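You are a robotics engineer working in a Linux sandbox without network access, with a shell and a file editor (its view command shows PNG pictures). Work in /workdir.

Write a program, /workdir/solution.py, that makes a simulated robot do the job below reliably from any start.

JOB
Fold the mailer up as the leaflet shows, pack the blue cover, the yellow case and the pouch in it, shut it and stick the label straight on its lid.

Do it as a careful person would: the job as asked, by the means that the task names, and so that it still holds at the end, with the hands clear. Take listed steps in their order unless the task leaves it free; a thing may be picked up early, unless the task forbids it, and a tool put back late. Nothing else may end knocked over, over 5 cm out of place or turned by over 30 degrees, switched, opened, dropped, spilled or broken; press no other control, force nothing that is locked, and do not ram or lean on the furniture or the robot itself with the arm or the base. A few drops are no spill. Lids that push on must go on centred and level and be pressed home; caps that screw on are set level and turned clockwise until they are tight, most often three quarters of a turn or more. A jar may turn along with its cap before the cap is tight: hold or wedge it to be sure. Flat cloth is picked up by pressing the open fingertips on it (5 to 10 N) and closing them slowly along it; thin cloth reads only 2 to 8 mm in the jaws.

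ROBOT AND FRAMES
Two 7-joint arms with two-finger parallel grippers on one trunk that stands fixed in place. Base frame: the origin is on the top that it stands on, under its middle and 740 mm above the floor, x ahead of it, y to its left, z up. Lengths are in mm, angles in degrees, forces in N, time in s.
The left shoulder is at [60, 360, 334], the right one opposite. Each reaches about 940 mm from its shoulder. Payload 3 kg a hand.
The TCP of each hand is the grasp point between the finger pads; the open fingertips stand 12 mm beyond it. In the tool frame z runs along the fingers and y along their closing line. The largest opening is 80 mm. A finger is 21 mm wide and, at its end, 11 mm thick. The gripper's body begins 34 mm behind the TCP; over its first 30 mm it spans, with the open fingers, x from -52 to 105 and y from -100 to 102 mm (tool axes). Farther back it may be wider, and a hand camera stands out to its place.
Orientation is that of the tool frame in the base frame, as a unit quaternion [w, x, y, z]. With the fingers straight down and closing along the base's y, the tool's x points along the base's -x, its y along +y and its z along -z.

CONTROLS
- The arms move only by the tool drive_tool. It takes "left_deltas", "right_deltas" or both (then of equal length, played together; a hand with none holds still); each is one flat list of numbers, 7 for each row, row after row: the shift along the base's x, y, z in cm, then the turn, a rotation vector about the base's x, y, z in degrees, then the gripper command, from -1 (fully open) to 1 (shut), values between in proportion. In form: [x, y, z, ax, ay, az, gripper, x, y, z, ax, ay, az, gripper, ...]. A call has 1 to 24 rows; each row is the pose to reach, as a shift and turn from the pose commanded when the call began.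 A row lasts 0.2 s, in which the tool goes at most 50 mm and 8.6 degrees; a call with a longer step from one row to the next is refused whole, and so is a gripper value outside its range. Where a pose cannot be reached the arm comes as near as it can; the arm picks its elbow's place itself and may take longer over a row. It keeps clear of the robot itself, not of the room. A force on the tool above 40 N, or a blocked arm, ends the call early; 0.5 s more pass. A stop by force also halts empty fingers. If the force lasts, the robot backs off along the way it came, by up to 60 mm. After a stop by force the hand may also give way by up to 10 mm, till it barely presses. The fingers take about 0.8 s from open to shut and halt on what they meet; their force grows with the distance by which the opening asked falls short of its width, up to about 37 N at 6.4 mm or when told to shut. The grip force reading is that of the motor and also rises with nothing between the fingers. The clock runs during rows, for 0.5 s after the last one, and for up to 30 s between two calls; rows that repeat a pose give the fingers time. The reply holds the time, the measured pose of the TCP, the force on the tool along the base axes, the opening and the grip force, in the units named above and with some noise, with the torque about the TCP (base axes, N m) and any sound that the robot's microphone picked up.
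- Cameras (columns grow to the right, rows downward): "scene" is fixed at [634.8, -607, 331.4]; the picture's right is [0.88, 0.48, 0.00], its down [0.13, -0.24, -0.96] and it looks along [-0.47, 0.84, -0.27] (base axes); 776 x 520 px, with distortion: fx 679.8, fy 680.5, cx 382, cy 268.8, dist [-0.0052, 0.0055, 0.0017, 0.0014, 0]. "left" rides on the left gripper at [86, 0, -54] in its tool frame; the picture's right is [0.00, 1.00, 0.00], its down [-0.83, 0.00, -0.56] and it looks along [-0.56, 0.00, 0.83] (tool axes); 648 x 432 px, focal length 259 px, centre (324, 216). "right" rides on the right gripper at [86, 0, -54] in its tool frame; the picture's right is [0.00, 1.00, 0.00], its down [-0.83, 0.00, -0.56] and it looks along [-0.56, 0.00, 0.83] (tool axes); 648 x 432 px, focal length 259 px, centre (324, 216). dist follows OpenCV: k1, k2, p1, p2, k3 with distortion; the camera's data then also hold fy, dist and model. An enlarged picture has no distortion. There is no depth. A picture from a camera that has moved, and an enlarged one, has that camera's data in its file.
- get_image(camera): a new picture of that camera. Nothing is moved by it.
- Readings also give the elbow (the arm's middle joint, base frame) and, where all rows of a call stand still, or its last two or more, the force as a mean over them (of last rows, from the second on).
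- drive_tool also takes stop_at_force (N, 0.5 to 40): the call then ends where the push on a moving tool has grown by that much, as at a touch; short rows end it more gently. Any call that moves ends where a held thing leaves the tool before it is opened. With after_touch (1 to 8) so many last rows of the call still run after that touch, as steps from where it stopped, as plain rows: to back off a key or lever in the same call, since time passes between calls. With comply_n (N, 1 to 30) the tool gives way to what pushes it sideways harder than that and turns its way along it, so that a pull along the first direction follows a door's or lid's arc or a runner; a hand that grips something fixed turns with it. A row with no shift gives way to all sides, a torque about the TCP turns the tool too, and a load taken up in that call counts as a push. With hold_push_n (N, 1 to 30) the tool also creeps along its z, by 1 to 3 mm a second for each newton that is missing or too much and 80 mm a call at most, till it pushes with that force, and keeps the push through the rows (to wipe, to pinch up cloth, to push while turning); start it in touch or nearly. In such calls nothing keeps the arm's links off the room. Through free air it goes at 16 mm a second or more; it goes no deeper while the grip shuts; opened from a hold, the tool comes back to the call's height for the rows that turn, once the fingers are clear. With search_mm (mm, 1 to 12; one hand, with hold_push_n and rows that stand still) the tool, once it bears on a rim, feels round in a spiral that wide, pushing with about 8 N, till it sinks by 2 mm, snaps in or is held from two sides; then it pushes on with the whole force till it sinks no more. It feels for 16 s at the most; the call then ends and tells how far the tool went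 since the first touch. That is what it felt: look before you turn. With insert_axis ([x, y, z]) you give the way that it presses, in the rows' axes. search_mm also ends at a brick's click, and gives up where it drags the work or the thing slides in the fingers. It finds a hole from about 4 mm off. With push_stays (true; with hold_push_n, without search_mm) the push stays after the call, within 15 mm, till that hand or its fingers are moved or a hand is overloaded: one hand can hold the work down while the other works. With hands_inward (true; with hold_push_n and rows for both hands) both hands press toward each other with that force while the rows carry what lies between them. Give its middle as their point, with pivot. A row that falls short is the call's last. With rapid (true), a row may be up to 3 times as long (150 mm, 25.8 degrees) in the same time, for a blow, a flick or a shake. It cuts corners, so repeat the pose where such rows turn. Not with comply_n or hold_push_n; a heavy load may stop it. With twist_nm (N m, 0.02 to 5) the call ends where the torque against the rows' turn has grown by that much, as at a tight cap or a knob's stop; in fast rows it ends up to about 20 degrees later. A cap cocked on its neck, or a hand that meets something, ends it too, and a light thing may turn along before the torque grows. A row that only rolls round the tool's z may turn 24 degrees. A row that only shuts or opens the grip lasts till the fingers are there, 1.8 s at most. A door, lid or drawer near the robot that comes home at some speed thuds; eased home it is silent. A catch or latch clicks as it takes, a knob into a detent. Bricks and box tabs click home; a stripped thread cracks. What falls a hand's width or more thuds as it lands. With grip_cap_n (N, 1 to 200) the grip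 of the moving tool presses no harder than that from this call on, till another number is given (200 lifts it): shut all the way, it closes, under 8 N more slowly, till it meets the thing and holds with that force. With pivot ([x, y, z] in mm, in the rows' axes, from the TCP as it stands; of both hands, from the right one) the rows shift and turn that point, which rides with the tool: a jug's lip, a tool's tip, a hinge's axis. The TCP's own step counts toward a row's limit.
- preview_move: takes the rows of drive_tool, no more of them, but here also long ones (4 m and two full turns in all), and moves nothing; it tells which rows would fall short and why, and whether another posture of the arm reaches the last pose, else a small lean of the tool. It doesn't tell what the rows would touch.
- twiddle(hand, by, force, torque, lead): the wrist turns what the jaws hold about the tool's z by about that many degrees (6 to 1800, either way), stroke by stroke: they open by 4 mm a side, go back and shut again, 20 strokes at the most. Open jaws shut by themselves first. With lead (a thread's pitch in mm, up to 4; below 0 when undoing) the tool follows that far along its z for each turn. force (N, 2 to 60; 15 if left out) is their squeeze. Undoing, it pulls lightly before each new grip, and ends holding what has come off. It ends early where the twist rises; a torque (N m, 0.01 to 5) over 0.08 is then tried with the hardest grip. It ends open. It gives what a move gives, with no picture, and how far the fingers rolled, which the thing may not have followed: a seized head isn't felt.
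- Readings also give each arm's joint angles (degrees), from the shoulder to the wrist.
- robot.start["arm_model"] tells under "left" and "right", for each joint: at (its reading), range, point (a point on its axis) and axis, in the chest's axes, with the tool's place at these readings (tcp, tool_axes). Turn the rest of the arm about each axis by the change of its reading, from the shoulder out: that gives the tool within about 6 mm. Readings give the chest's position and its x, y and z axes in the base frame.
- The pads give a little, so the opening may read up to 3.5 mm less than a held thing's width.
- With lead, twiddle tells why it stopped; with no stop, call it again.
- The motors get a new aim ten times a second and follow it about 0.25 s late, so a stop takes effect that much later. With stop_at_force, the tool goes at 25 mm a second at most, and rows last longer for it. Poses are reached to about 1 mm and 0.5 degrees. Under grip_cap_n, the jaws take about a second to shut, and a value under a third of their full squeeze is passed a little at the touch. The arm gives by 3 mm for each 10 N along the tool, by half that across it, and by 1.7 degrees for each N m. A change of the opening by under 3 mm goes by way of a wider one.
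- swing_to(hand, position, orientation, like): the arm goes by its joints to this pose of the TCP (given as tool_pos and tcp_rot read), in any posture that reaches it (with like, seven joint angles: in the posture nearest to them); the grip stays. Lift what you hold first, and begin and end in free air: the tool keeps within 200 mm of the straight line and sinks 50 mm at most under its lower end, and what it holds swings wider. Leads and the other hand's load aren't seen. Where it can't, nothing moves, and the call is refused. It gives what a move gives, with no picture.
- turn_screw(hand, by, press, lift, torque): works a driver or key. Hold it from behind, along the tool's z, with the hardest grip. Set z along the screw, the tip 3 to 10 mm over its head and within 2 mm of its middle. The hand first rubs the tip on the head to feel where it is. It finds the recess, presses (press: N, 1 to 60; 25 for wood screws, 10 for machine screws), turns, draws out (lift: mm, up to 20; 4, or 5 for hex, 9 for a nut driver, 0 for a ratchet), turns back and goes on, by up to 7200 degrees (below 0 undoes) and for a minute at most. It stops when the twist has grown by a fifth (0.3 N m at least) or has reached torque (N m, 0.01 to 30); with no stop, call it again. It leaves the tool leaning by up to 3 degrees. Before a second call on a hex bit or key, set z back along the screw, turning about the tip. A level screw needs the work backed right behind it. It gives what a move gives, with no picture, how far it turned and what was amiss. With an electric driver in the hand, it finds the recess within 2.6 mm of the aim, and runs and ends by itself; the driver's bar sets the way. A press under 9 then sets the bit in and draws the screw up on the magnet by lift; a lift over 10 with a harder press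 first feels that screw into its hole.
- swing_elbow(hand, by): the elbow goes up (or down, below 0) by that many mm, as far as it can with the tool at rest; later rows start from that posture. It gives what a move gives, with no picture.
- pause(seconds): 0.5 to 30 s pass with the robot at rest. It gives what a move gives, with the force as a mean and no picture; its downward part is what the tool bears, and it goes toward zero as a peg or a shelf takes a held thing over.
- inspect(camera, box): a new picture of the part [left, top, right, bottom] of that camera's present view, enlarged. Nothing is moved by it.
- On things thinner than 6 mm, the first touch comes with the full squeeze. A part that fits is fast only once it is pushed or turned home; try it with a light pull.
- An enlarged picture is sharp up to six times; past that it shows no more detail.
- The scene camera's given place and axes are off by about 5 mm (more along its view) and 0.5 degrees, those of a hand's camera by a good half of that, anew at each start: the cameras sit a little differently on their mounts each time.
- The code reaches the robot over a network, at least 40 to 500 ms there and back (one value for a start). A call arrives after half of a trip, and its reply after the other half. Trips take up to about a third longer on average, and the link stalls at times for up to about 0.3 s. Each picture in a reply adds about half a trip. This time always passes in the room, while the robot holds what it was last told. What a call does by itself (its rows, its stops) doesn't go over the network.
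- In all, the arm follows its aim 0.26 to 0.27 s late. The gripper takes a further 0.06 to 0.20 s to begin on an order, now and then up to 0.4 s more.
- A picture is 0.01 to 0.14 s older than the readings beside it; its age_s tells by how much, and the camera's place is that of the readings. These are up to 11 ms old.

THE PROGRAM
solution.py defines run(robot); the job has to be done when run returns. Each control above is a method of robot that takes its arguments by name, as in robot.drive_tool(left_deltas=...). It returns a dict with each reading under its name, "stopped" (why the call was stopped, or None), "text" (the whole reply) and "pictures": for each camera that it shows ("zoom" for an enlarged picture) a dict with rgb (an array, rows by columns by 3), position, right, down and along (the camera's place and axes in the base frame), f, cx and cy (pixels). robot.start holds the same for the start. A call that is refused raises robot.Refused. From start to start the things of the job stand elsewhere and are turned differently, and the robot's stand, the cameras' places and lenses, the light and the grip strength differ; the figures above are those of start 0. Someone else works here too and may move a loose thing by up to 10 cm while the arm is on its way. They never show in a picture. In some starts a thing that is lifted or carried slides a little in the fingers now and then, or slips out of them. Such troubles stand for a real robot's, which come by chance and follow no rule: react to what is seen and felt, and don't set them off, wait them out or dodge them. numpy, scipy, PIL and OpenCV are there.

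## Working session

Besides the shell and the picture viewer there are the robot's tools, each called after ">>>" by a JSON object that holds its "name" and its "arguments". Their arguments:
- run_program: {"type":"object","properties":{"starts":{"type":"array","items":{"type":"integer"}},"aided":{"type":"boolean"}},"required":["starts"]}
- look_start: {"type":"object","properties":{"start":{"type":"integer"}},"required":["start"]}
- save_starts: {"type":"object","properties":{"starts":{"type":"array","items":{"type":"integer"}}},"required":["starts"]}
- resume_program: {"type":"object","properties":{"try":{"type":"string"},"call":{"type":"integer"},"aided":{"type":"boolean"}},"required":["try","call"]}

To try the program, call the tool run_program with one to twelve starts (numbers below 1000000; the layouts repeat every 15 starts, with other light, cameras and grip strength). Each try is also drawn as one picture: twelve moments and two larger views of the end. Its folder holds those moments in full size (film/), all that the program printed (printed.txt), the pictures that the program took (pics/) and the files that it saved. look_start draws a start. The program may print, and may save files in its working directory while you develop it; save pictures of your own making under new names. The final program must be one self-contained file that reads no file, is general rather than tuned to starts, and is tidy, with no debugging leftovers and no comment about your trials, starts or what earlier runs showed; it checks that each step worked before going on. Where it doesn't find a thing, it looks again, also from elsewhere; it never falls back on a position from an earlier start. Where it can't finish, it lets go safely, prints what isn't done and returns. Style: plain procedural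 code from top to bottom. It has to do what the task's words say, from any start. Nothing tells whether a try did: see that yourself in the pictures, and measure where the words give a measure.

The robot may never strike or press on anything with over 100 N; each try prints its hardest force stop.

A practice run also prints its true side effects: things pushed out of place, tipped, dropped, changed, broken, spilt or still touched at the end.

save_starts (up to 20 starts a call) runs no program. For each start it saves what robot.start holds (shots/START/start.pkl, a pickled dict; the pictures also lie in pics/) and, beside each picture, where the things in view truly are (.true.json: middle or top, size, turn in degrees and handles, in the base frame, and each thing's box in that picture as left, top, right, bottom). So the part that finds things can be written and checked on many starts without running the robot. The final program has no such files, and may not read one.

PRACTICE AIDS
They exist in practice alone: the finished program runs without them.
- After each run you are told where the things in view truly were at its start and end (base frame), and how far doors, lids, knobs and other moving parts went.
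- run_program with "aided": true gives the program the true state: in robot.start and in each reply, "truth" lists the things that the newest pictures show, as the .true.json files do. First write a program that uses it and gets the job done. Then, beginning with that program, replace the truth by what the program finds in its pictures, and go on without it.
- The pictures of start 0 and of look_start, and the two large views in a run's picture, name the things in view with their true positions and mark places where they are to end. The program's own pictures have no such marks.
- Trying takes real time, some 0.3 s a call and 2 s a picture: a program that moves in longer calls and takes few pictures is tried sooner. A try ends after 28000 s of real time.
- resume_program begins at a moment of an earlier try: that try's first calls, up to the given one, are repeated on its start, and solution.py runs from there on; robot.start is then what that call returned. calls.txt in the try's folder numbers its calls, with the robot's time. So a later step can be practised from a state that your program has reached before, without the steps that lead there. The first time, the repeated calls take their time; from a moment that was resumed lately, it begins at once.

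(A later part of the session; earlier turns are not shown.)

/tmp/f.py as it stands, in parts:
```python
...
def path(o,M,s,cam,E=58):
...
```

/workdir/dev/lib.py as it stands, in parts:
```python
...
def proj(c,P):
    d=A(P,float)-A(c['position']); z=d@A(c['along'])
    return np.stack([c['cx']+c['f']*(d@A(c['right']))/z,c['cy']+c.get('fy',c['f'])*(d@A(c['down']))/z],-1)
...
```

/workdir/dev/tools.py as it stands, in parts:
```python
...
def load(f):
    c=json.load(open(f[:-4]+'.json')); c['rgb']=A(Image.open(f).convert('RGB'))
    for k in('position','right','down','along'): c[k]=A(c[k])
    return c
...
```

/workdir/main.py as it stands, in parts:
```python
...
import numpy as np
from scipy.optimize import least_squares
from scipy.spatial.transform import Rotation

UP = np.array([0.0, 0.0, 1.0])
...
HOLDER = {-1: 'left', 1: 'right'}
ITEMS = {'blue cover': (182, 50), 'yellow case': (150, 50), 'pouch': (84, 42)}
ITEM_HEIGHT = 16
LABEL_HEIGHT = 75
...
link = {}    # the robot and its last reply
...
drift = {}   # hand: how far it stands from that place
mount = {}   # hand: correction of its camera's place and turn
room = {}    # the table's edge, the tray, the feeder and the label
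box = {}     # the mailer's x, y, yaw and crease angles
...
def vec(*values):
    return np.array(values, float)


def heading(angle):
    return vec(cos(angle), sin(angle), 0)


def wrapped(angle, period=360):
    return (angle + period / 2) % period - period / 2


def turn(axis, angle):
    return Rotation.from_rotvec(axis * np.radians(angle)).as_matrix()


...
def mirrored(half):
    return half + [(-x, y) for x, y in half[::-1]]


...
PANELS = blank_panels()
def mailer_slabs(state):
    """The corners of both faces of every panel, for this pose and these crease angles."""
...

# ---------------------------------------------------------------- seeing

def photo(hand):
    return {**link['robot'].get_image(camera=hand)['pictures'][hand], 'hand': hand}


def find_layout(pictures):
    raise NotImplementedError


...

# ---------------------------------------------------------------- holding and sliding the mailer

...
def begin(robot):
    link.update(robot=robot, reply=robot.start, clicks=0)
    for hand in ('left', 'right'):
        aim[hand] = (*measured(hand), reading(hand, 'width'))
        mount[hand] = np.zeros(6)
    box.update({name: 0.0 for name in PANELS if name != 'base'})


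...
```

View /tmp/a.png

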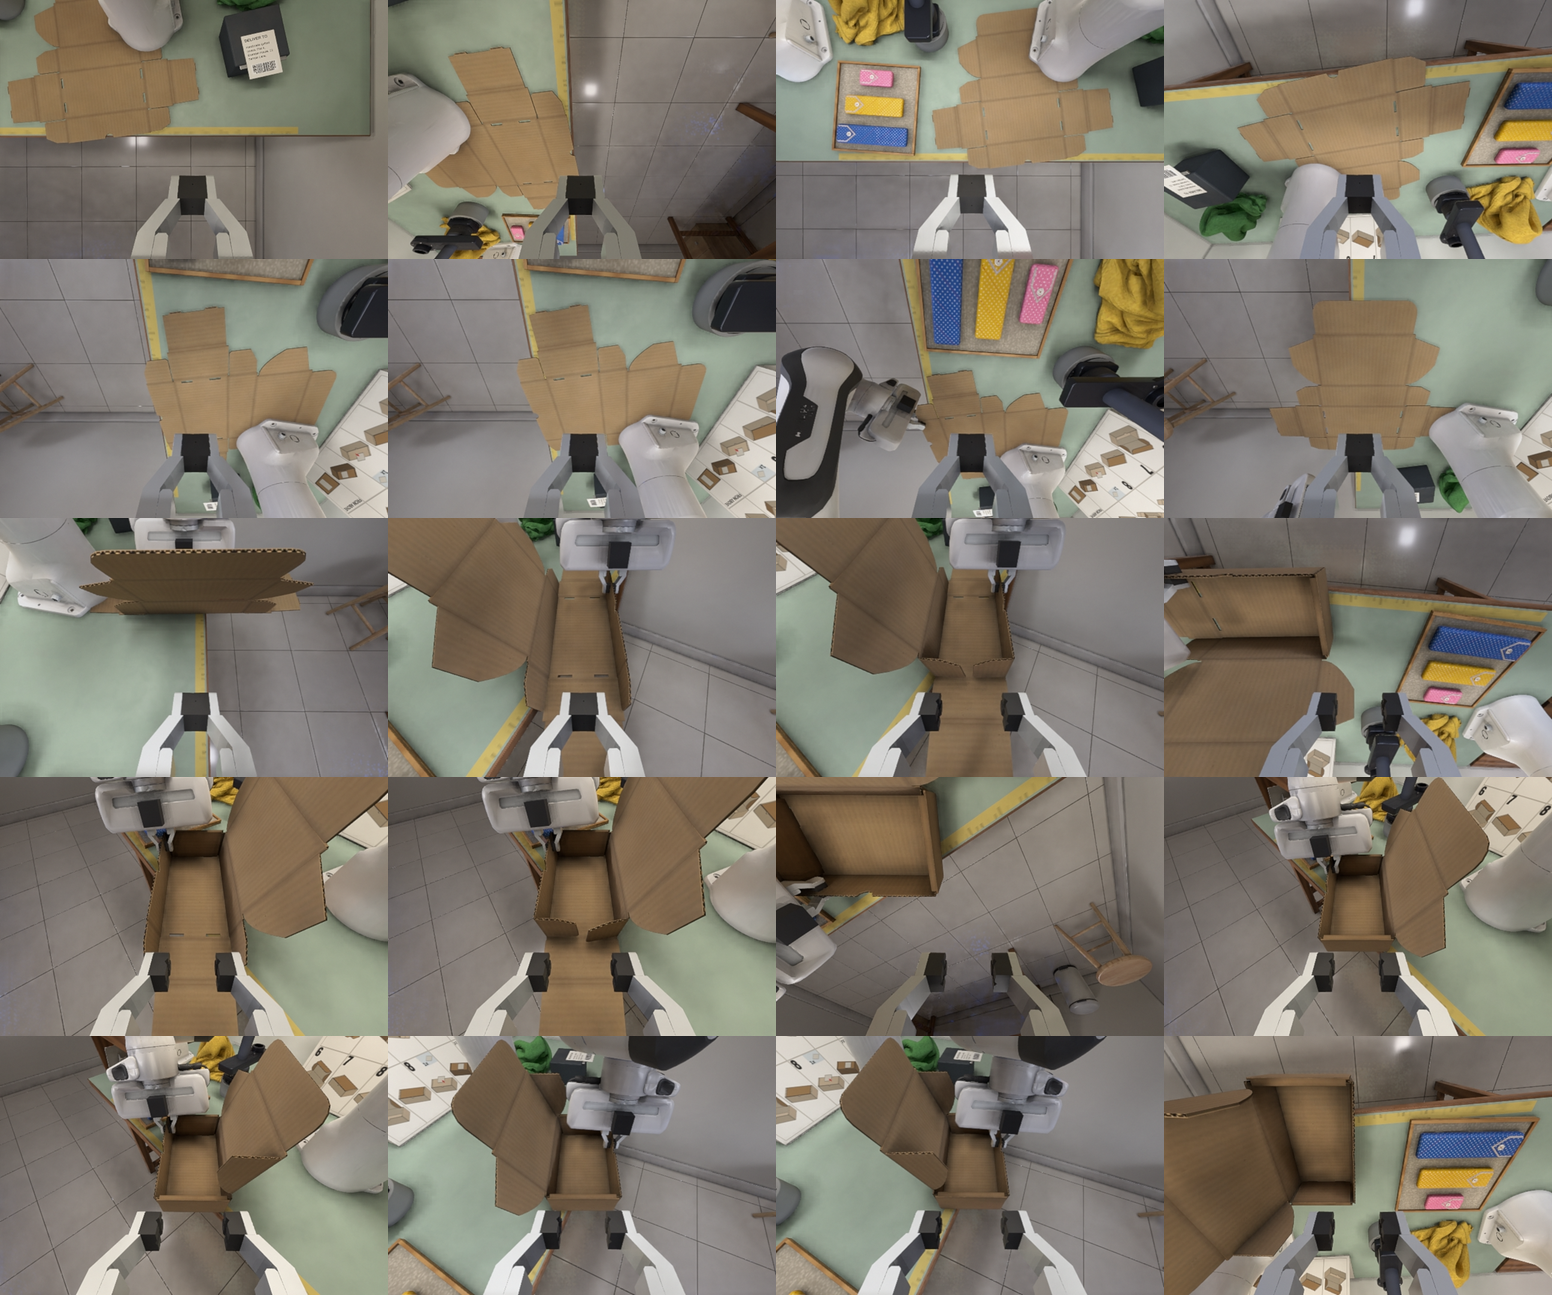

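View /tmp/b.png

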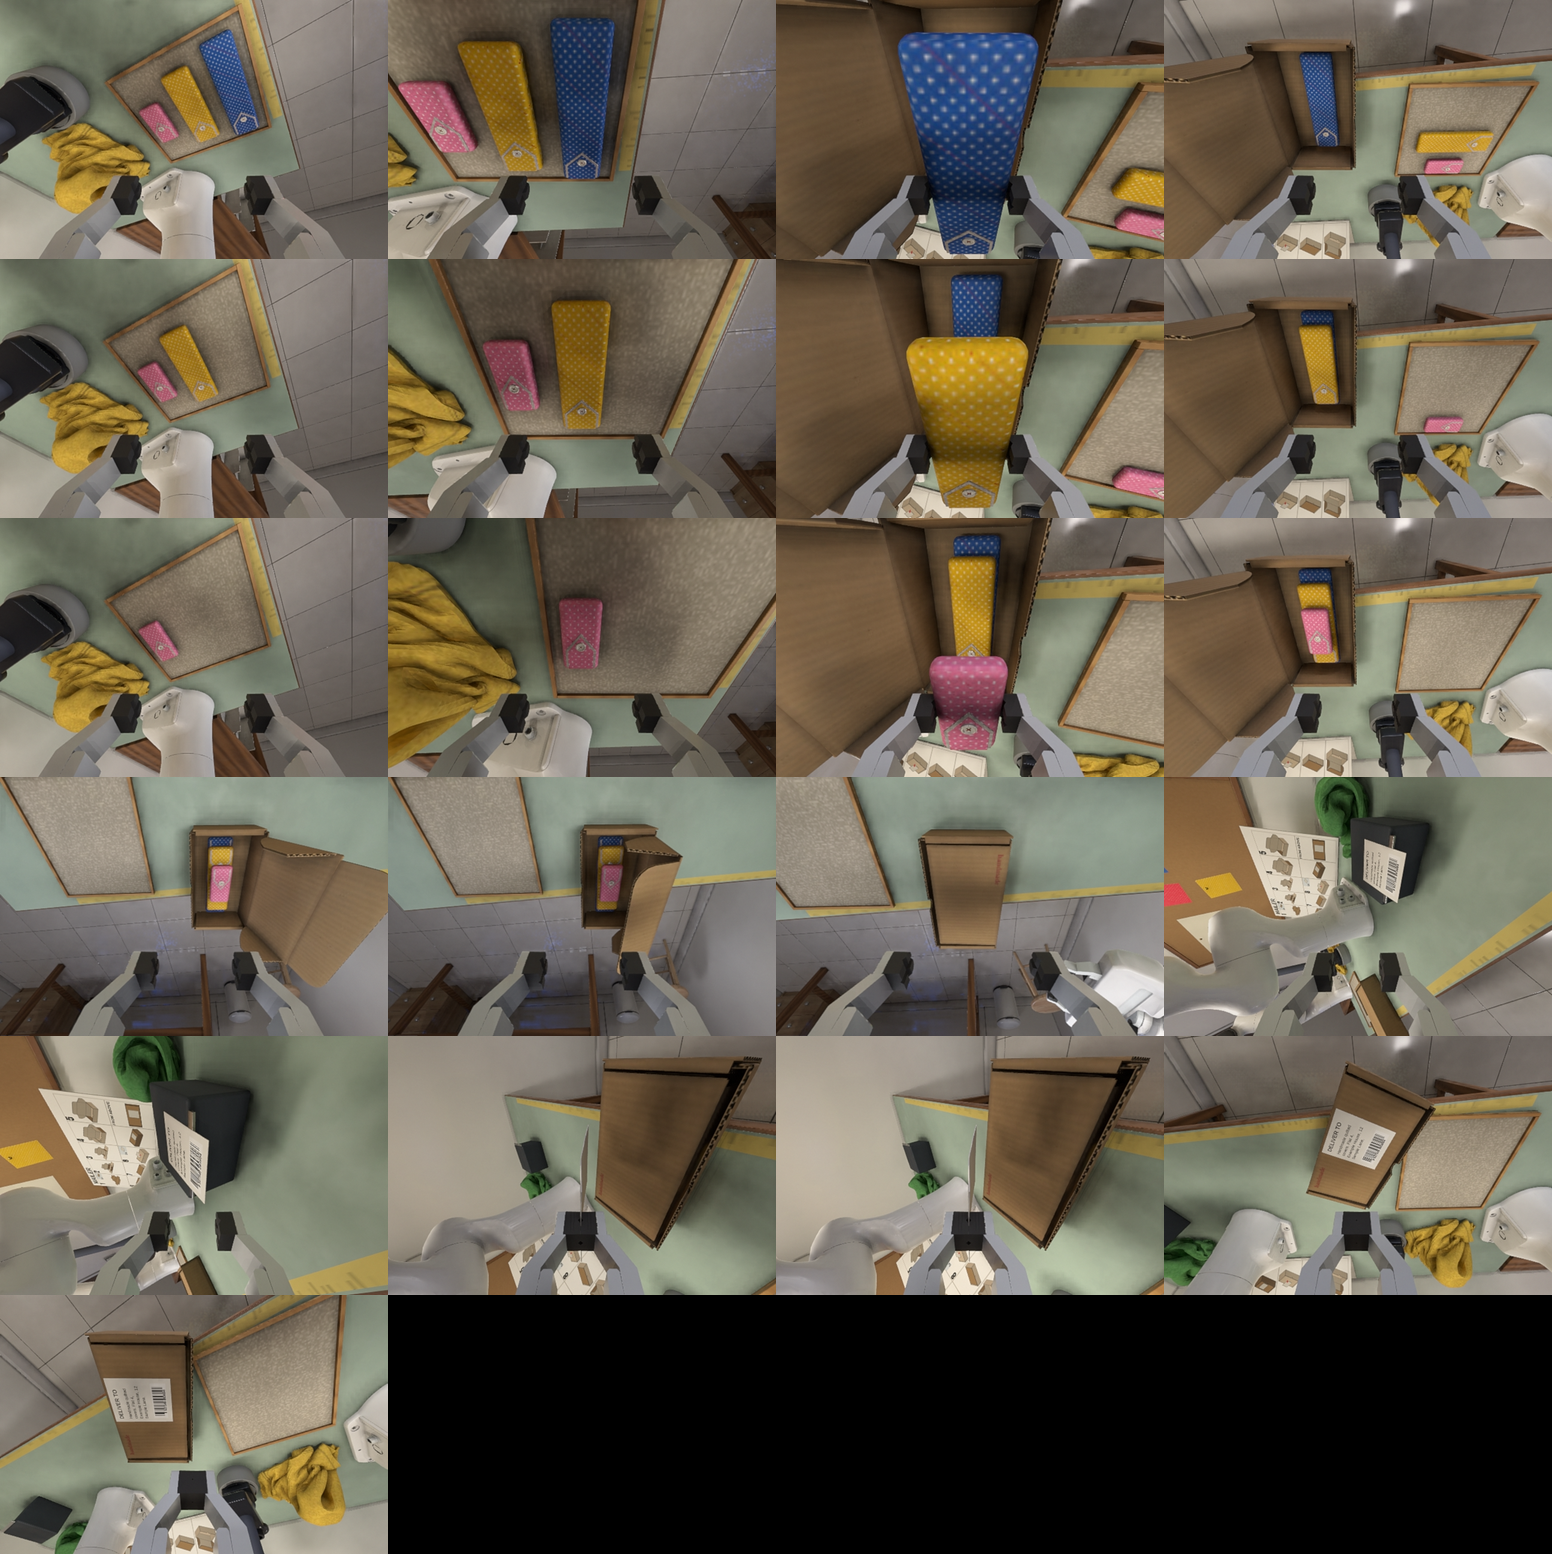

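```bash
cd /workdir && cat > dev/looks.py <<'E'
import pickle,glob,os,sys,json,numpy as np,cv2,importlib.util
sys.path.insert(0,'/workdir/dev'); import tools
spec=importlib.util.spec_from_file_location('m','/workdir/main.py'); m=importlib.util.module_from_spec(spec); spec.loader.exec_module(m)
def looks(run):
    fs=sorted(glob.glob(run+'/look_*.pkl')); ps=sorted(p for p in glob.glob(run+'/pics/*.png') if 'scene' not in p and '/000_' not in p and 'zoom' not in p)
    ps=ps[len(ps)-len(fs):] if len(ps)>=len(fs) else ps
    for f,p in zip(fs,ps):
        d=pickle.load(open(f,'rb')); d['file']=p; d['run']=run; assert d['hand'] in p,(f,p); yield d
def pic(d): return {**tools.load(d['file']),'hand':d['hand']}
E
cat > /tmp/e.py <<'E'
import sys; sys.path.insert(0,'/workdir/dev')
from looks import *
rows={}
for run in sorted(glob.glob('runs/062*')):
    c={}
    for d in looks(run):
        if d['step']=='survey' or d['ask'][0]!='find_mailer' or 'x' not in d['true']: continue
        k=(d['step'],); c[k]=c.get(k,0)+1; b,t=d['box'],d['true']; X=m.heading(t['yaw']);Y=m.heading(t['yaw']+90); e=m.vec(b['x']-t['x'],b['y']-t['y'],0)
        s='%+.0f,%+.0f,%+.0f'%(e@X,e@Y,m.wrapped(b['yaw']-t['yaw']))
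        s+=''.join(' %s%+.0f'%(''.join(w[0] for w in n.split()),b[n]-t[n]) for n in t if n not in('x','y','yaw') and abs(b[n]-t[n])>4.5 and 'rim' not in n and 'lining' not in n)
        rows.setdefault(k+(c[k],),[]).append(s)
for k,v in rows.items(): print(k[0],k[1],' | '.join(v))
E
python3 /tmp/e.py; python3 -c "
import json; print(json.load(open('/workdir/runs/062_start0/pics/003_left.json')))"
```

```text
turn_blank 1 +2,+18,-2 | +3,+52,-13 | -2,+23,-6 | +4,+21,-3 | +0,+0,+0
turn_blank 2 +0,+0,+0 | +0,+0,+0 | +0,+0,+0 | +0,+0,+0 | +0,-0,+0
turn_blank 3 -0,-1,+0 | +0,-1,-0 | -0,-0,+0 | +0,-0,-0
raise_back_wall 1 +0,+1,-1 | +0,+1,-1 | +1,+1,-1 | +1,+1,-1 | +1,+2,-1
left_ears 1 -1,-1,-0 | -0,-1,-0 | -0,-1,-0 | -1,-0,-0 | -3,+0,-0
left_ears 2 -2,+0,+1 | -2,+0,+1 lbe+6 | -0,+1,+0 lbe+6 | -1,+0,+0 lbe+8 | -3,-1,+1
left_wall 1 +0,+1,-1 f-6 | +0,-2,-1 f-5 | -0,-1,+0 f-5 | +1,-1,+0 f-5 | +1,+0,-1 f-5
right_ears 1 +1,-3,+0 lbe-8 | -0,-1,-0 lbe-10 | -1,-2,+0 lfe-5 lbe-10 | -0,-2,+0 lbe-12 | +0,-1,-0 lbe-8
right_ears 2 +2,+0,-1 lbe-8 rbe+9 | +0,+0,+0 lbe-10 rbe+7 | +2,+1,+0 lfe-5 lbe-10 | +1,-0,+0 lbe-12 rbe+7 | +3,-1,-1 lbe-8
right_wall 1 -0,-1,-0 lbe-8 | -1,-1,-0 lbe-10 | +0,+0,-0 lfe-5 lbe-10 | +1,+1,-0 lbe-12 | +1,-2,-0
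right_wing 1 -1,+0,+0 lbe-8 | +0,-1,+0 lbe-10 | +1,-1,+0 lfe-5 lbe-10 | -1,-0,+0 lbe-12 | -2,-1,+0 lbe-8
right_wing 2 +0,+1,+0 lbe-8 | +0,+0,+0 lbe-10 | -1,+1,+0 lfe-5 lbe-10 | +1,+1,+0 lbe-12 | +0,+0,+0 lbe-8
left_wing 1 +1,-1,+0 rbe-12 | -1,-1,+0 rbe-11 | -0,-1,-0 lfe-5 rbe-7 | -1,-1,-0 rbe-11 | +0,+1,+0
left_wing 2 -1,+0,+0 rbe-12 | -1,-1,+0 rbe-11 | -1,+0,+1 lfe-5 rbe-7 | -1,+0,+0 rbe-11 | -1,-1,+0
to_packing_place 1 +1,+1,-0 rbe-12 | +1,+0,+0 rbe-11 | -0,+0,-1 | -0,+1,+0 rbe-11 | +2,+1,+0
pack_blue 1 +1,+2,+0 rbe-12 | -0,+2,+0 rbe-11 | -0,+2,+0 rbe-7 | -0,+1,+0 rbe-11 | -1,+2,+1
pack_yellow 1 -0,+1,+1 rbe-12 | -0,+2,+0 rbe-11 | -0,+1,+0 | -0,+1,+0 rbe-11 | -0,+1,+0
pack_pouch 1 +0,+0,+0 | +0,+0,+0
crease_tuck 1 +0,+0,+0 lbe-8 | -0,+1,+0 lbe-8
crease_tuck 2 +1,-4,-1 b-6 l+5 lbe-8 | -0,-6,+0 l+6 lbe-8
shut_lid 1 -0,+3,+1 b-6 rbe-12 | +1,+3,+0 b-7
lay_label 1 +0,+0,+0 b-6 | +0,+0,+0 b-7
lay_label 2 -28,+67,+22 b-6 | -33,+63,+24 b-7
press_label 1 -2,-0,+0 b-7 | +0,+0,+1 b-7
{'position': [330.0, 480.3, 399.8], 'right': [0.0008, 1.0, -0.0001], 'down': [1.0, -0.0008, 0.0039], 'along': [0.0039, -0.0002, -1.0], 'f': 258.6, 'cx': 324.0, 'cy': 216.0, 'age_s': 0.025}
```

```bash
cd /workdir && cat > /tmp/e.py <<'E'
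import sys; sys.path.insert(0,'/workdir/dev')
from looks import *
import matplotlib
E
python3 /tmp/e.py 2>&1 | tail -1
cat > /tmp/e.py <<'E'
import sys; sys.path.insert(0,'/workdir/dev')
from looks import *
tiles=[]
def H(uv):
    h,_,_=np.histogram2d(uv[:,1],uv[:,0],bins=[150,120],range=[[-.5,1.5],[-.6,1.0]]); return np.log1p(h/len(uv)*3e4)/6
for run in sorted(glob.glob('runs/062*'))+['runs/060_start4','runs/060_start11']:
  for hand in('left','right'):
    F=[];B=[]
    for d in looks(run):
        if d['hand']!=hand or 'x' not in d['true'] or d['ask'][0] not in('find_mailer','find_layout'): continue
        p=pic(d); st={**d['box'],**d['true']}; mask=np.zeros((432,648),np.uint8)
        for s in m.mailer_slabs(st):
            if ((s-p['position'])@p['along']).min()>10: cv2.fillConvexPoly(mask,cv2.convexHull(tools.proj(p,s).astype(np.int32)),1)
        L=np.log(cv2.GaussianBlur(p['rgb'].astype(np.float32),(0,0),.8)+6); uv=np.dstack([L[...,0]-L[...,1],L[...,1]-L[...,2]])
        fg=cv2.erode(mask,np.ones((13,13)))>0; bg=(cv2.dilate(mask,np.ones((61,61)))>0)&(cv2.dilate(mask,np.ones((15,15)))==0)
        F.append(uv[fg]);B.append(uv[bg])
    F=np.vstack(F);B=np.vstack(B)
    im=np.clip(np.dstack([H(F),H(B),H(B)]),0,1)[::-1]; im=cv2.resize((im*255).astype(np.uint8),None,fx=1.6,fy=1.6)
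    for u in(0,.2,.4): cv2.line(im,(int((u+.6)*120),0),(int((u+.6)*120),239),(90,90,0))
    for v in(0,.2,.4,.8): cv2.line(im,(0,int((1.5-v)*120)),(191,int((1.5-v)*120)),(90,90,0))
    cv2.putText(im,run[8:]+hand[0],(2,12),0,.4,(255,255,255)); tiles.append(im)
    print(run[8:],hand,np.round(np.percentile(F,[15,50,90],axis=0).T,2).tolist())
cv2.imwrite('/tmp/a.png',np.vstack([np.hstack(tiles[:8]),np.hstack(tiles[8:16])])[...,::-1])
E
python3 /tmp/e.py
```

```text
ModuleNotFoundError: No module named 'matplotlib'Traceback (most recent call last):
  File "/tmp/e.py", line 10, in <module>
    if d['hand']!=hand or 'x' not in d['true'] or d['ask'][0] not in('find_mailer','find_layout'): continue
                                                  ~~~~~~~~^^^
TypeError: 'NoneType' object is not subscriptable
```

View /tmp/a.png

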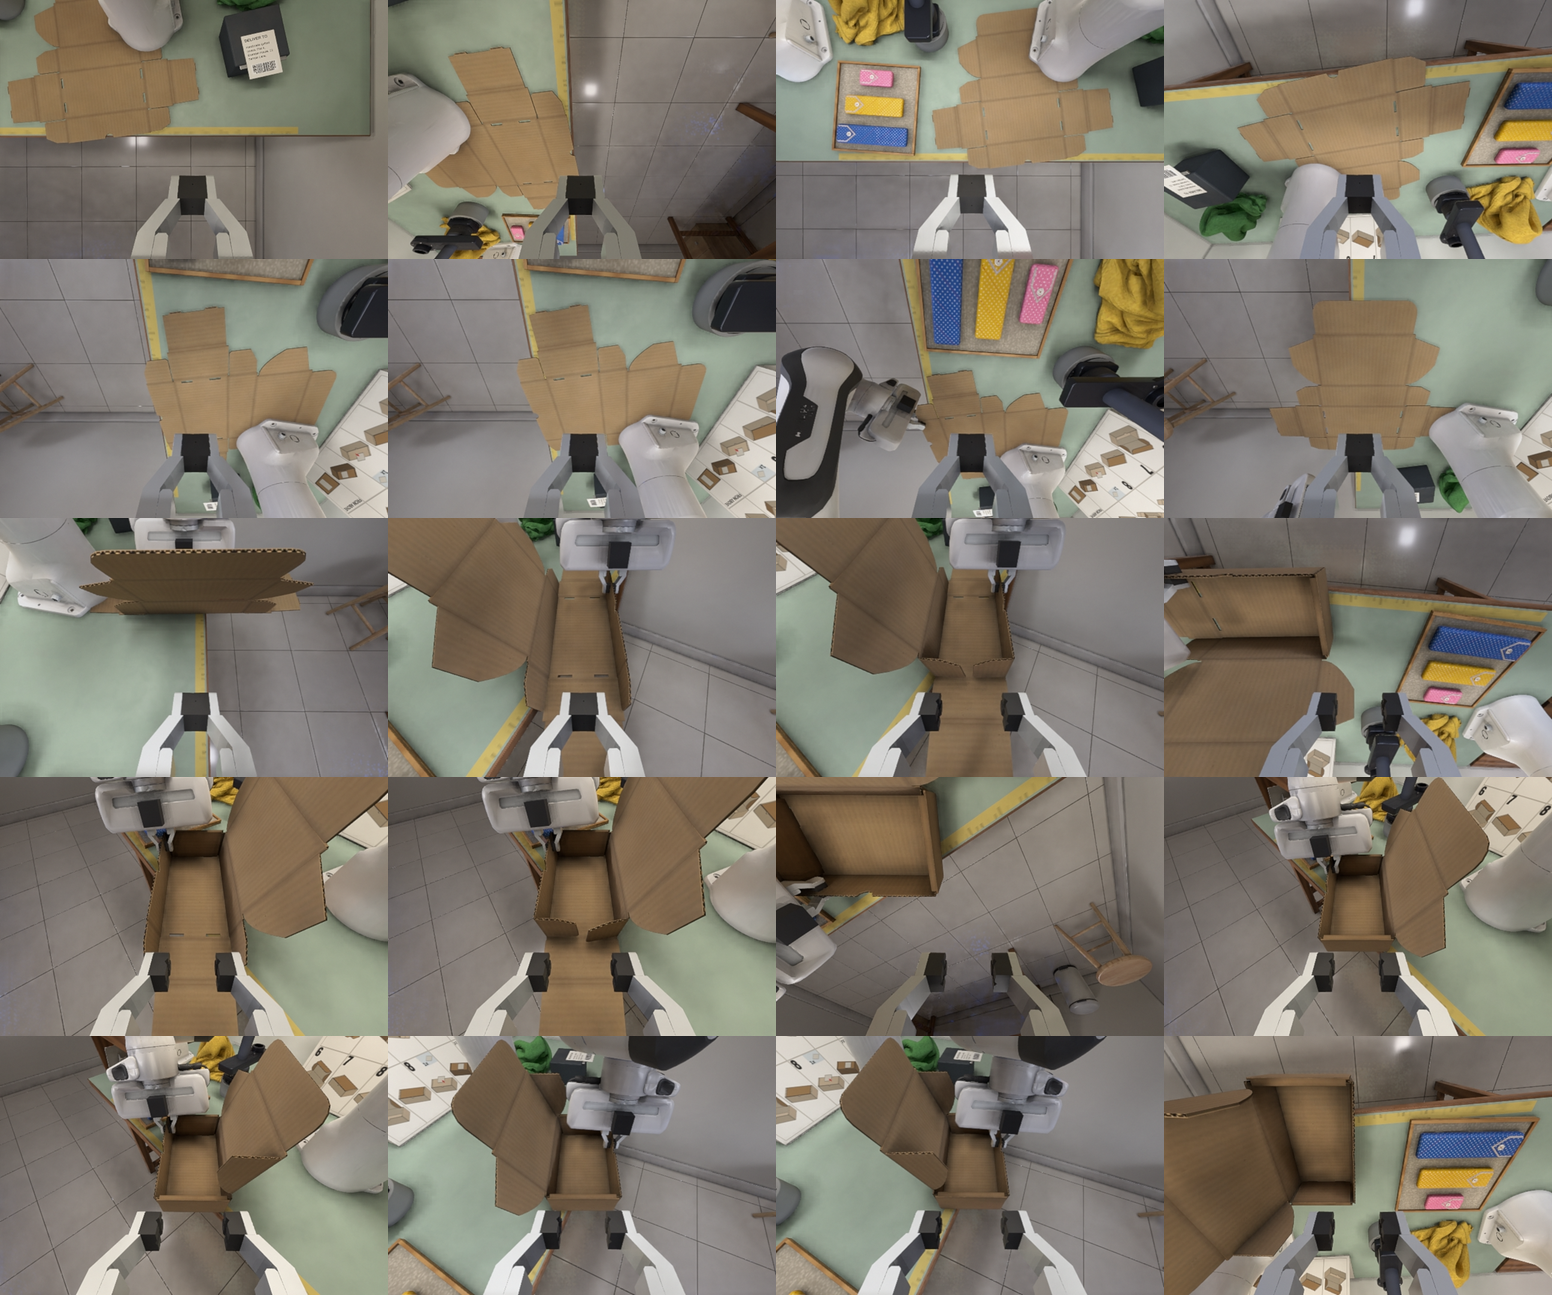

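```bash
cd /workdir && sed -i "s/d\['run'\]=run;/d['run']=run; d['ask']=d['ask'] or ('find_layout',(),{});/" dev/looks.py && python3 /tmp/e.py
```

```text
_start0 left [[0.2, 0.22, 0.27], [0.27, 0.33, 0.39]]
_start0 right [[0.17, 0.19, 0.22], [0.23, 0.27, 0.32]]
_start12 left [[0.2, 0.22, 0.25], [0.27, 0.31, 0.35]]
_start12 right [[0.23, 0.25, 0.27], [0.31, 0.34, 0.37]]
_start14 left [[0.21, 0.23, 0.26], [0.29, 0.33, 0.38]]
_start14 right [[0.15, 0.17, 0.19], [0.27, 0.29, 0.32]]
_start2 left [[0.22, 0.23, 0.24], [0.39, 0.4, 0.42]]
_start2 right [[0.26, 0.27, 0.28], [0.36, 0.38, 0.39]]
_start5 left [[0.21, 0.24, 0.28], [0.28, 0.34, 0.39]]
_start5 right [[0.18, 0.2, 0.22], [0.31, 0.36, 0.39]]
_start8 left [[0.26, 0.29, 0.34], [0.29, 0.35, 0.42]]
_start8 right [[0.23, 0.25, 0.28], [0.32, 0.35, 0.41]]
_start4 left [[0.21, 0.23, 0.27], [0.27, 0.3, 0.35]]
_start4 right [[0.18, 0.2, 0.23], [0.27, 0.29, 0.33]]
_start11 left [[0.09, 0.18, 0.19], [0.18, 0.3, 0.32]]
_start11 right [[0.2, 0.21, 0.24], [0.26, 0.29, 0.32]]
```

View /tmp/a.png

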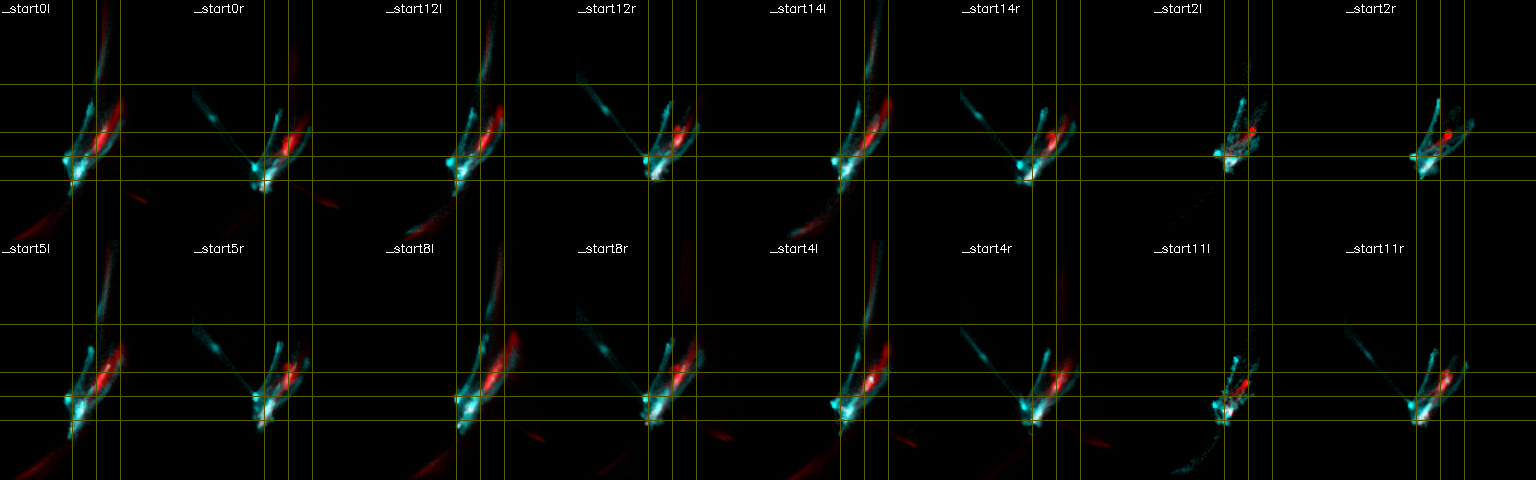

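```bash
cd /workdir && cp main.py dev/main_v1.py && cat > /tmp/see.py <<'E'
# ---------------------------------------------------------------- seeing

def photo(hand):
    """A picture of a hand's camera, with a map from 0 to 1 for each colour that matters."""
    picture = link['robot'].get_image(camera=hand)['pictures'][hand]
    light = np.log(cv2.GaussianBlur(picture['rgb'].astype(np.float32), (0, 0), 0.7) + 6)
    red, yellow = light[..., 0] - light[..., 1], light[..., 1] - light[..., 2]
    if hand not in cast:
        green = (red < 0.06) & (abs(yellow - red - 0.23) < 0.12)
        cast[hand] = np.median(red[green]) + 0.04, np.median(yellow[green]) - 0.16
    red, yellow = red - cast[hand][0], yellow - cast[hand][1]
    maps = {
        'card': np.minimum((0.8 * red + 0.6 * yellow - 0.09) / 0.26, 1.2 - 4 * abs(yellow - 1.75 * red + 0.055)),
        'table': (yellow - 1.3 * red - 0.04) / 0.14,
        'bright': (light[..., 0] - 3.6) / 2,
        'blue cover': (-red - yellow) / 0.5,
        'yellow case': (yellow - red - 0.25) / 0.4,
        'pouch': (red - yellow - 0.03) / 0.3,
    }
    return {'hand': hand, 'position': vec(*picture['position']), 'f': picture['f'],
            'axes': np.column_stack([picture['right'], picture['down'], picture['along']]),
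            'centre': vec(picture['cx'], picture['cy']) - 0.5,
            **{name: np.clip(values, 0, 1).astype(np.float32) for name, values in maps.items()}}


def project(picture, points, state=mount):
    """Pixels of these points, with the camera's mount corrected."""
    error = vec(*[state.get((picture['hand'], part), mount[picture['hand'], part]) for part in range(6)])
    local = ((points - picture['position']) @ picture['axes'] - error[:3]) @ turn(error[3:], 1)
    return picture['centre'] + picture['f'] * local[..., :2] / np.maximum(local[..., 2:], 5)


def sample(image, pixels, outside=0):
    column, row = np.moveaxis(pixels, -1, 0)
    return map_coordinates(image, [row, column], order=1, cval=outside)


def block(state, length, width, height, corner=0):
    """The corners of a block with its middle at x, y, z."""
    outline = mirrored([(length / 2 - corner, -width / 2), (length / 2, corner - width / 2),
                        (length / 2, width / 2 - corner), (length / 2 - corner, width / 2)])
    corners = np.array([(x, y, z) for x, y in outline for z in (-height / 2, height / 2)])
    return vec(state['x'], state['y'], state['z']) + corners @ turn(UP, state['yaw']).T


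def frame_points(length, width, z, step=12):
    """Points round a rectangle."""
    corners = np.array([(-1, -1), (1, -1), (1, 1), (-1, 1), (-1, -1)]) * vec(length, width) / 2
    return np.array([(*point, z) for a, b in zip(corners, corners[1:])
                     for point in np.linspace(a, b, int(np.linalg.norm(b - a) / step) + 1, endpoint=False)])


def search(pictures, colour, inside, outside, xs, ys, yaws):
    """For each yaw, the place on the grid where a pattern of points suits the colour best; best first."""
    places = np.stack(np.meshgrid(xs, ys, [0.0]), axis=-1).reshape(-1, 1, 3)
    found = []
    for yaw in yaws:
        score = np.zeros(len(places))
        for picture in pictures:
            for points, sign in ((inside, 1), (outside, -1)):
                if len(points):
                    pixels = project(picture, places + points @ turn(UP, yaw).T)
                    score += sign * sample(picture[colour], pixels, 0.3).mean(axis=1) / len(pictures)
        x, y, _ = places[score.argmax(), 0]
        found.append({'score': score.max(), 'x': x, 'y': y, 'yaw': float(yaw)})
    return sorted(found, key=lambda pose: -pose['score'])


def edge_marks(picture, colour, slabs, state, reach, contrast):
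    """Spots on the outline of convex slabs, and where across it the colour ends in the picture."""
    image = picture[colour]
    corners = project(picture, np.vstack(slabs), state)
    cover = np.zeros(image.shape, np.uint8)
    spots, first = [], 0
    for slab in slabs:
        hull = first + cv2.convexHull(corners[first:first + len(slab)].astype(np.float32), returnPoints=False).ravel()
        first += len(slab)
        cv2.fillConvexPoly(cover, np.round(corners[hull]).astype(np.int32), 1)
        if ((slab - picture['position']) @ picture['axes'][:, 2]).min() > 5:
            for a, b in zip(hull, np.roll(hull, -1)):
                count = min(int(np.linalg.norm(corners[b] - corners[a]) / 4), 150)
                spots += [(a, b, (index + 0.5) / count) for index in range(count)]
    spots = np.array(spots).reshape(-1, 3)
    a, b, part = spots[:, 0].astype(int), spots[:, 1].astype(int), spots[:, 2:]
    along = corners[b] - corners[a]
    points = corners[a] + part * along
    normals = along[:, ::-1] * vec(1, -1) / np.linalg.norm(along, axis=1, keepdims=True)
    free = sample(cover, points + 2.5 * normals, 1) + sample(cover, points + 5 * normals, 1) == 0
    a, b, part, points, normals = a[free], b[free], part[free], points[free], normals[free]

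    offsets = np.arange(-reach, reach + 0.1, 0.5)
    across = np.arange(-reach - 2.5, reach + 2.6, 0.5)
    profiles = sample(image, points[:, None] + across[:, None] * normals[:, None], np.nan)
    steps = np.nan_to_num(sliding_window_view(profiles, 11, axis=1) @ vec(1, 2, 2, 2, 2, 0, -2, -2, -2, -2, -1) / 9)
    best = np.argmax(steps * (1 - 0.3 * (offsets / reach) ** 2), axis=1)
    rows = np.arange(len(best))
    peak = np.maximum(steps - 0.7 * steps[rows, best, None], 0) * (abs(offsets - offsets[best, None]) <= 2) + 1e-9
    gaps = peak @ offsets / peak.sum(axis=1)
    weights = np.clip(steps[rows, best] / contrast - 1, 0, 1)
    return a, b, part, normals, points + gaps[:, None] * normals, gaps, weights


def fit(pictures, colour, shape, state, spreads, reaches=(12, 8, 5, 3, 3), contrast=0.25):
    """Adjust a state till its shape's outline lies on the colour's edges; 'match' is the share that does."""
    keys = list(spreads)
    prior, spread = vec(*[state[key] for key in keys]), vec(*spreads.values())

    def stated(change):
        return {**state, **dict(zip(keys, prior + change * spread))}

    def misses(change):
        trial = stated(change)
        points = np.vstack(shape(trial))
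        errors = []
        for picture, (a, b, part, normals, edges, _, _) in zip(pictures, marks):
            corners = project(picture, points, trial)
            errors.append(((corners[a] + part * (corners[b] - corners[a]) - edges) * normals).sum(axis=1))
        return np.concatenate(errors)

    change = np.zeros(len(keys))
    for reach in reaches:
        marks = [edge_marks(picture, colour, shape(stated(change)), stated(change), reach, contrast) for picture in pictures]
        errors = misses(change)
        slopes = np.column_stack([misses(change + 0.01 * unit) - errors for unit in np.eye(len(keys))]) / 0.01
        step = np.zeros(len(keys))
        for _ in range(6):
            trust = 0.15 * np.concatenate([mark[-1] for mark in marks]) / (1 + ((errors + slopes @ step) / (0.3 * reach)) ** 2)
            step = -np.linalg.solve(slopes.T * trust @ slopes + np.eye(len(keys)), slopes.T * trust @ errors + change)
        change = change + step
    hits = np.concatenate([(abs(gaps) < 2) * weights for *_, gaps, weights in marks])
    return {**stated(change), 'match': hits.sum() / max(len(hits), 20)}


def card_points():
    """Points spread over the mailer's panels, in its own axes."""
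    slabs = mailer_slabs({**box, 'x': 0, 'y': 0, 'yaw': 0})
    return np.vstack([0.85 * slab[:len(slab) // 2] + 0.15 * slab.mean(axis=0) for slab in slabs])


def find_blank(pictures):
    """Find the flat blank anywhere, and use it to correct the mounts of both cameras."""
    guesses = search(pictures, 'card', card_points(), [], range(100, 420, 12), range(40, 460, 12), range(0, 360, 6))
    loose = {'x': 15, 'y': 15, 'yaw': 8}
    state = max((fit(pictures, 'card', mailer_slabs, {**box, **guess}, loose) for guess in guesses[:3]),
                key=lambda state: state['match'])
    mounts = {(hand, part): 2.0 if part < 3 else 0.25 for hand, part in mount}
    state = fit(pictures, 'card', mailer_slabs, {**state, **mount}, {**loose, **mounts}, (6, 4, 3, 3))
    if state['match'] < 0.4:
        raise RuntimeError('the flat mailer is not in sight')
    mount.update({key: state[key] for key in mount})
    box.update({key: state[key] for key in loose})


def find_edge(pictures):
    """The x at which the table's top ends."""
    xs = np.arange(250, 520.0)
    points = np.stack(np.meshgrid(xs, np.arange(-100, 700, 5.0), [0.0]), axis=-1)[:, :, 0]
    share = np.max([sample(picture['table'], project(picture, points)) for picture in pictures], axis=0).mean(axis=0)
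    return xs[np.argmax(np.cumsum(share - 0.2))]


def find_tray(picture):
    rim = frame_points(212, 232, 11, 20)
    beside = np.vstack([frame_points(188, 208, 6, 40), frame_points(240, 260, 0, 40)])
    pose = search([picture], 'card', rim, beside, range(80, 360, 5), range(-300, -40, 5), range(0, 180, 3))[0]
    if pose['score'] < 0.25:
        raise RuntimeError('the tray is not in sight')
    return pose['x'], pose['y'], pose['yaw']


def find_label(picture, guess=None):
    """The label's middle on its feeder and the heading of its free edge."""
    if guess is None:
        paper = np.vstack([frame_points(82, 62, LABEL_HEIGHT), frame_points(50, 30, LABEL_HEIGHT)])
        feeder = frame_points(106, 96, LABEL_HEIGHT)
        pose = search([picture], 'bright', paper, feeder[feeder[:, 0] < 10],
                      range(60, 420, 6), range(440, 760, 6), range(-90, 91, 5))[0]
    else:
        pose = dict(zip(('x', 'y', 'yaw'), guess))
    pose = fit([picture], 'bright', lambda state: [block(state, 90, 70, 0.2)], {**pose, 'z': LABEL_HEIGHT},
               {'x': 5, 'y': 5, 'yaw': 4}, (8, 5, 3, 3), 0.08)
    return (pose['x'], pose['y'], pose['yaw']) if pose['match'] > 0.5 else None


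def see_mailer(picture, creases=()):
    """The mailer's state in a picture: first near where it is thought to be, then all round there."""
    spreads = {name: 25 if name in creases else 2 for name in PANELS if name != 'base' and (box[name] or name in creases)}
    state = fit([picture], 'card', mailer_slabs, box, {'x': 2.5, 'y': 2.5, 'yaw': 1.2, **spreads})
    if state['match'] > 0.55:
        return state
    near = np.arange(-120, 121, 8)
    guesses = search([picture], 'card', card_points(), [], box['x'] + near, box['y'] + near, box['yaw'] + near / 2.5)
    others = [fit([picture], 'card', mailer_slabs, {**box, **guess}, {'x': 15, 'y': 15, 'yaw': 8, **spreads}, (24, 16, 10, 6, 4, 3, 3))
              for guess in [box] + guesses[:4]]
    other = max(others, key=lambda state: state['match'])
    return other if other['match'] > state['match'] + 0.08 else state


E
python3 - <<'E'
s=open('/workdir/main.py').read()
a=s.index('# ---------------------------------------------------------------- seeing'); b=s.index('# ---------------------------------------------------------------- holding and')
s=s[:a]+open('/tmp/see.py').read()+s[b:]
s=s.replace("from scipy.optimize import least_squares\n","from numpy.lib.stride_tricks import sliding_window_view\nfrom scipy.ndimage import map_coordinates\n")
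s=s.replace("mount = {}   # hand: correction of its camera's place and turn\n","mount = {}   # (hand, 0 to 5): error of its camera's given place and turn\ncast = {}    # hand: its camera's colour cast\n")
s=s.replace("        mount[hand] = np.zeros(6)\n","        mount.update({(hand, part): 0.0 for part in range(6)})\n")
open('/workdir/main.py','w').write(s)
E
cat >> dev/looks.py <<'E'
class Fake:
    def get_image(s,camera): return {'pictures':{camera:s.p}}
F=Fake(); m.link['robot']=F
def photo(d): F.p=tools.load(d['file']); p=m.photo(d['hand']); p['rgb']=F.p['rgb']; return p
def reset():
    m.cast.clear(); m.mount.update({(h,i):0. for h in('left','right') for i in range(6)}); m.box.clear(); m.box.update({n:0. for n in m.PANELS if n!='base'})
def draw(p,slabs,colour='card',state=None,contrast=.25,base=None):
    im=p['rgb'].copy() if base is None else np.dstack([(p[base]*255).astype(np.uint8)]*3)
    a,b,part,nr,e,g,w=m.edge_marks(p,colour,slabs,state or {},3,contrast)
    for q,gg,ww in zip(e-g[:,None]*nr,g,w): cv2.circle(im,(int(round(q[0])),int(round(q[1]))),1,(0,255,0) if ww>.5 and abs(gg)<2 else (255,0,0),-1)
    return im
def sheet(ims,cols,scale,out='/tmp/a.png'):
    ims=[cv2.resize(i,None,fx=scale,fy=scale,interpolation=cv2.INTER_AREA) for i in ims]; ims+=[ims[0]*0]*(-len(ims)%cols)
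    cv2.imwrite(out,np.vstack([np.hstack(ims[i:i+cols]) for i in range(0,len(ims),cols)])[...,::-1])
def calib(run):
    L=list(looks(run)); reset(); P=[photo(d) for d in L if d['step']=='survey']; m.find_blank(P); return L,P
E
cat > /tmp/e.py <<'E'
import sys,time; sys.path.insert(0,'/workdir/dev')
from looks import *
ims=[]
for run in sorted(glob.glob('runs/062*'))+['runs/060_start4','runs/060_start11']:
    t=time.time(); L,P=calib(run); t1=time.time()-t; tr=L[4]['true']; th={k:v for d in L[:5] for k,v in d['things'].items()}
    print(run[5:],'%.1fs'%t1,'blank',[round(m.wrapped(m.box[k]-tr[k]),1) for k in('x','y','yaw')],'mount',np.round(list(m.mount.values()),1).tolist())
    t=time.time(); tray=m.find_tray(P[2]); lab=m.find_label(P[0]); 
    print('   edge',m.find_edge([P[0],P[2]]),'tray',tray,th.get('order tray',{}).get('centre'),th.get('order tray',{}).get('yaw'),'label',lab and np.round(lab,1),th['label']['centre'][:2],th['label']['yaw']-90,'%.1fs'%(time.time()-t))
    if len(ims)<6: ims+=[draw(p,m.mailer_slabs(m.box)) for p in P]+[draw(P[2],m.mailer_slabs(m.box),base='card')]
sheet(ims,3,.8)
E
python3 /tmp/e.py
```

```text
Traceback (most recent call last):
  File "/tmp/e.py", line 5, in <module>
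    t=time.time(); L,P=calib(run); t1=time.time()-t; tr=L[4]['true']; th={k:v for d in L[:5] for k,v in d['things'].items()}
                       ~~~~~^^^^^
  File "/workdir/dev/looks.py", line 25, in calib
    L=list(looks(run)); reset(); P=[photo(d) for d in L if d['step']=='survey']; m.find_blank(P); return L,P
                                                                                 ~~~~~~~~~~~~^^^
  File "/workdir/main.py", line 437, in find_blank
    raise RuntimeError('the flat mailer is not in sight')
RuntimeError: the flat mailer is not in sight
```

```bash
cd /workdir && cat > /tmp/f.py <<'E'
import sys,time; sys.path.insert(0,'/workdir/dev')
from looks import *
L=list(looks('runs/062_start0')); reset(); P=[photo(d) for d in L if d['step']=='survey']
t=time.time(); g=m.search(P,'card',m.card_points(),[],range(100,420,12),range(40,460,12),range(0,360,6)); print(time.time()-t,m.cast,g[:4],L[0]['true']['x'])
st={**m.box,**L[0]['true']}
s=m.fit(P,'card',m.mailer_slabs,st,{'x':15,'y':15,'yaw':8}); print({k:s[k] for k in('x','y','yaw','match')})
sheet([draw(p,m.mailer_slabs(s),base='card') for p in P[:4]],2,.8)
E
python3 /tmp/f.py
```

```text
6.370446443557739 {'left': (np.float32(-0.01568123), np.float32(0.0040584505)), 'right': (np.float32(-0.042027913), np.float32(-0.06212154))} [{'score': np.float64(0.6993147730827332), 'x': np.float64(124.0), 'y': np.float64(268.0), 'yaw': 228.0}, {'score': np.float64(0.6964318603277206), 'x': np.float64(124.0), 'y': np.float64(304.0), 'yaw': 216.0}, {'score': np.float64(0.6896223053336143), 'x': np.float64(124.0), 'y': np.float64(256.0), 'yaw': 204.0}, {'score': np.float64(0.6805514693260193), 'x': np.float64(112.0), 'y': np.float64(292.0), 'yaw': 222.0}] 231.0
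{'x': np.float64(230.51183766675086), 'y': np.float64(249.95576019222838), 'yaw': np.float64(97.02800246105156), 'match': np.float64(0.7003715757309771)}
```

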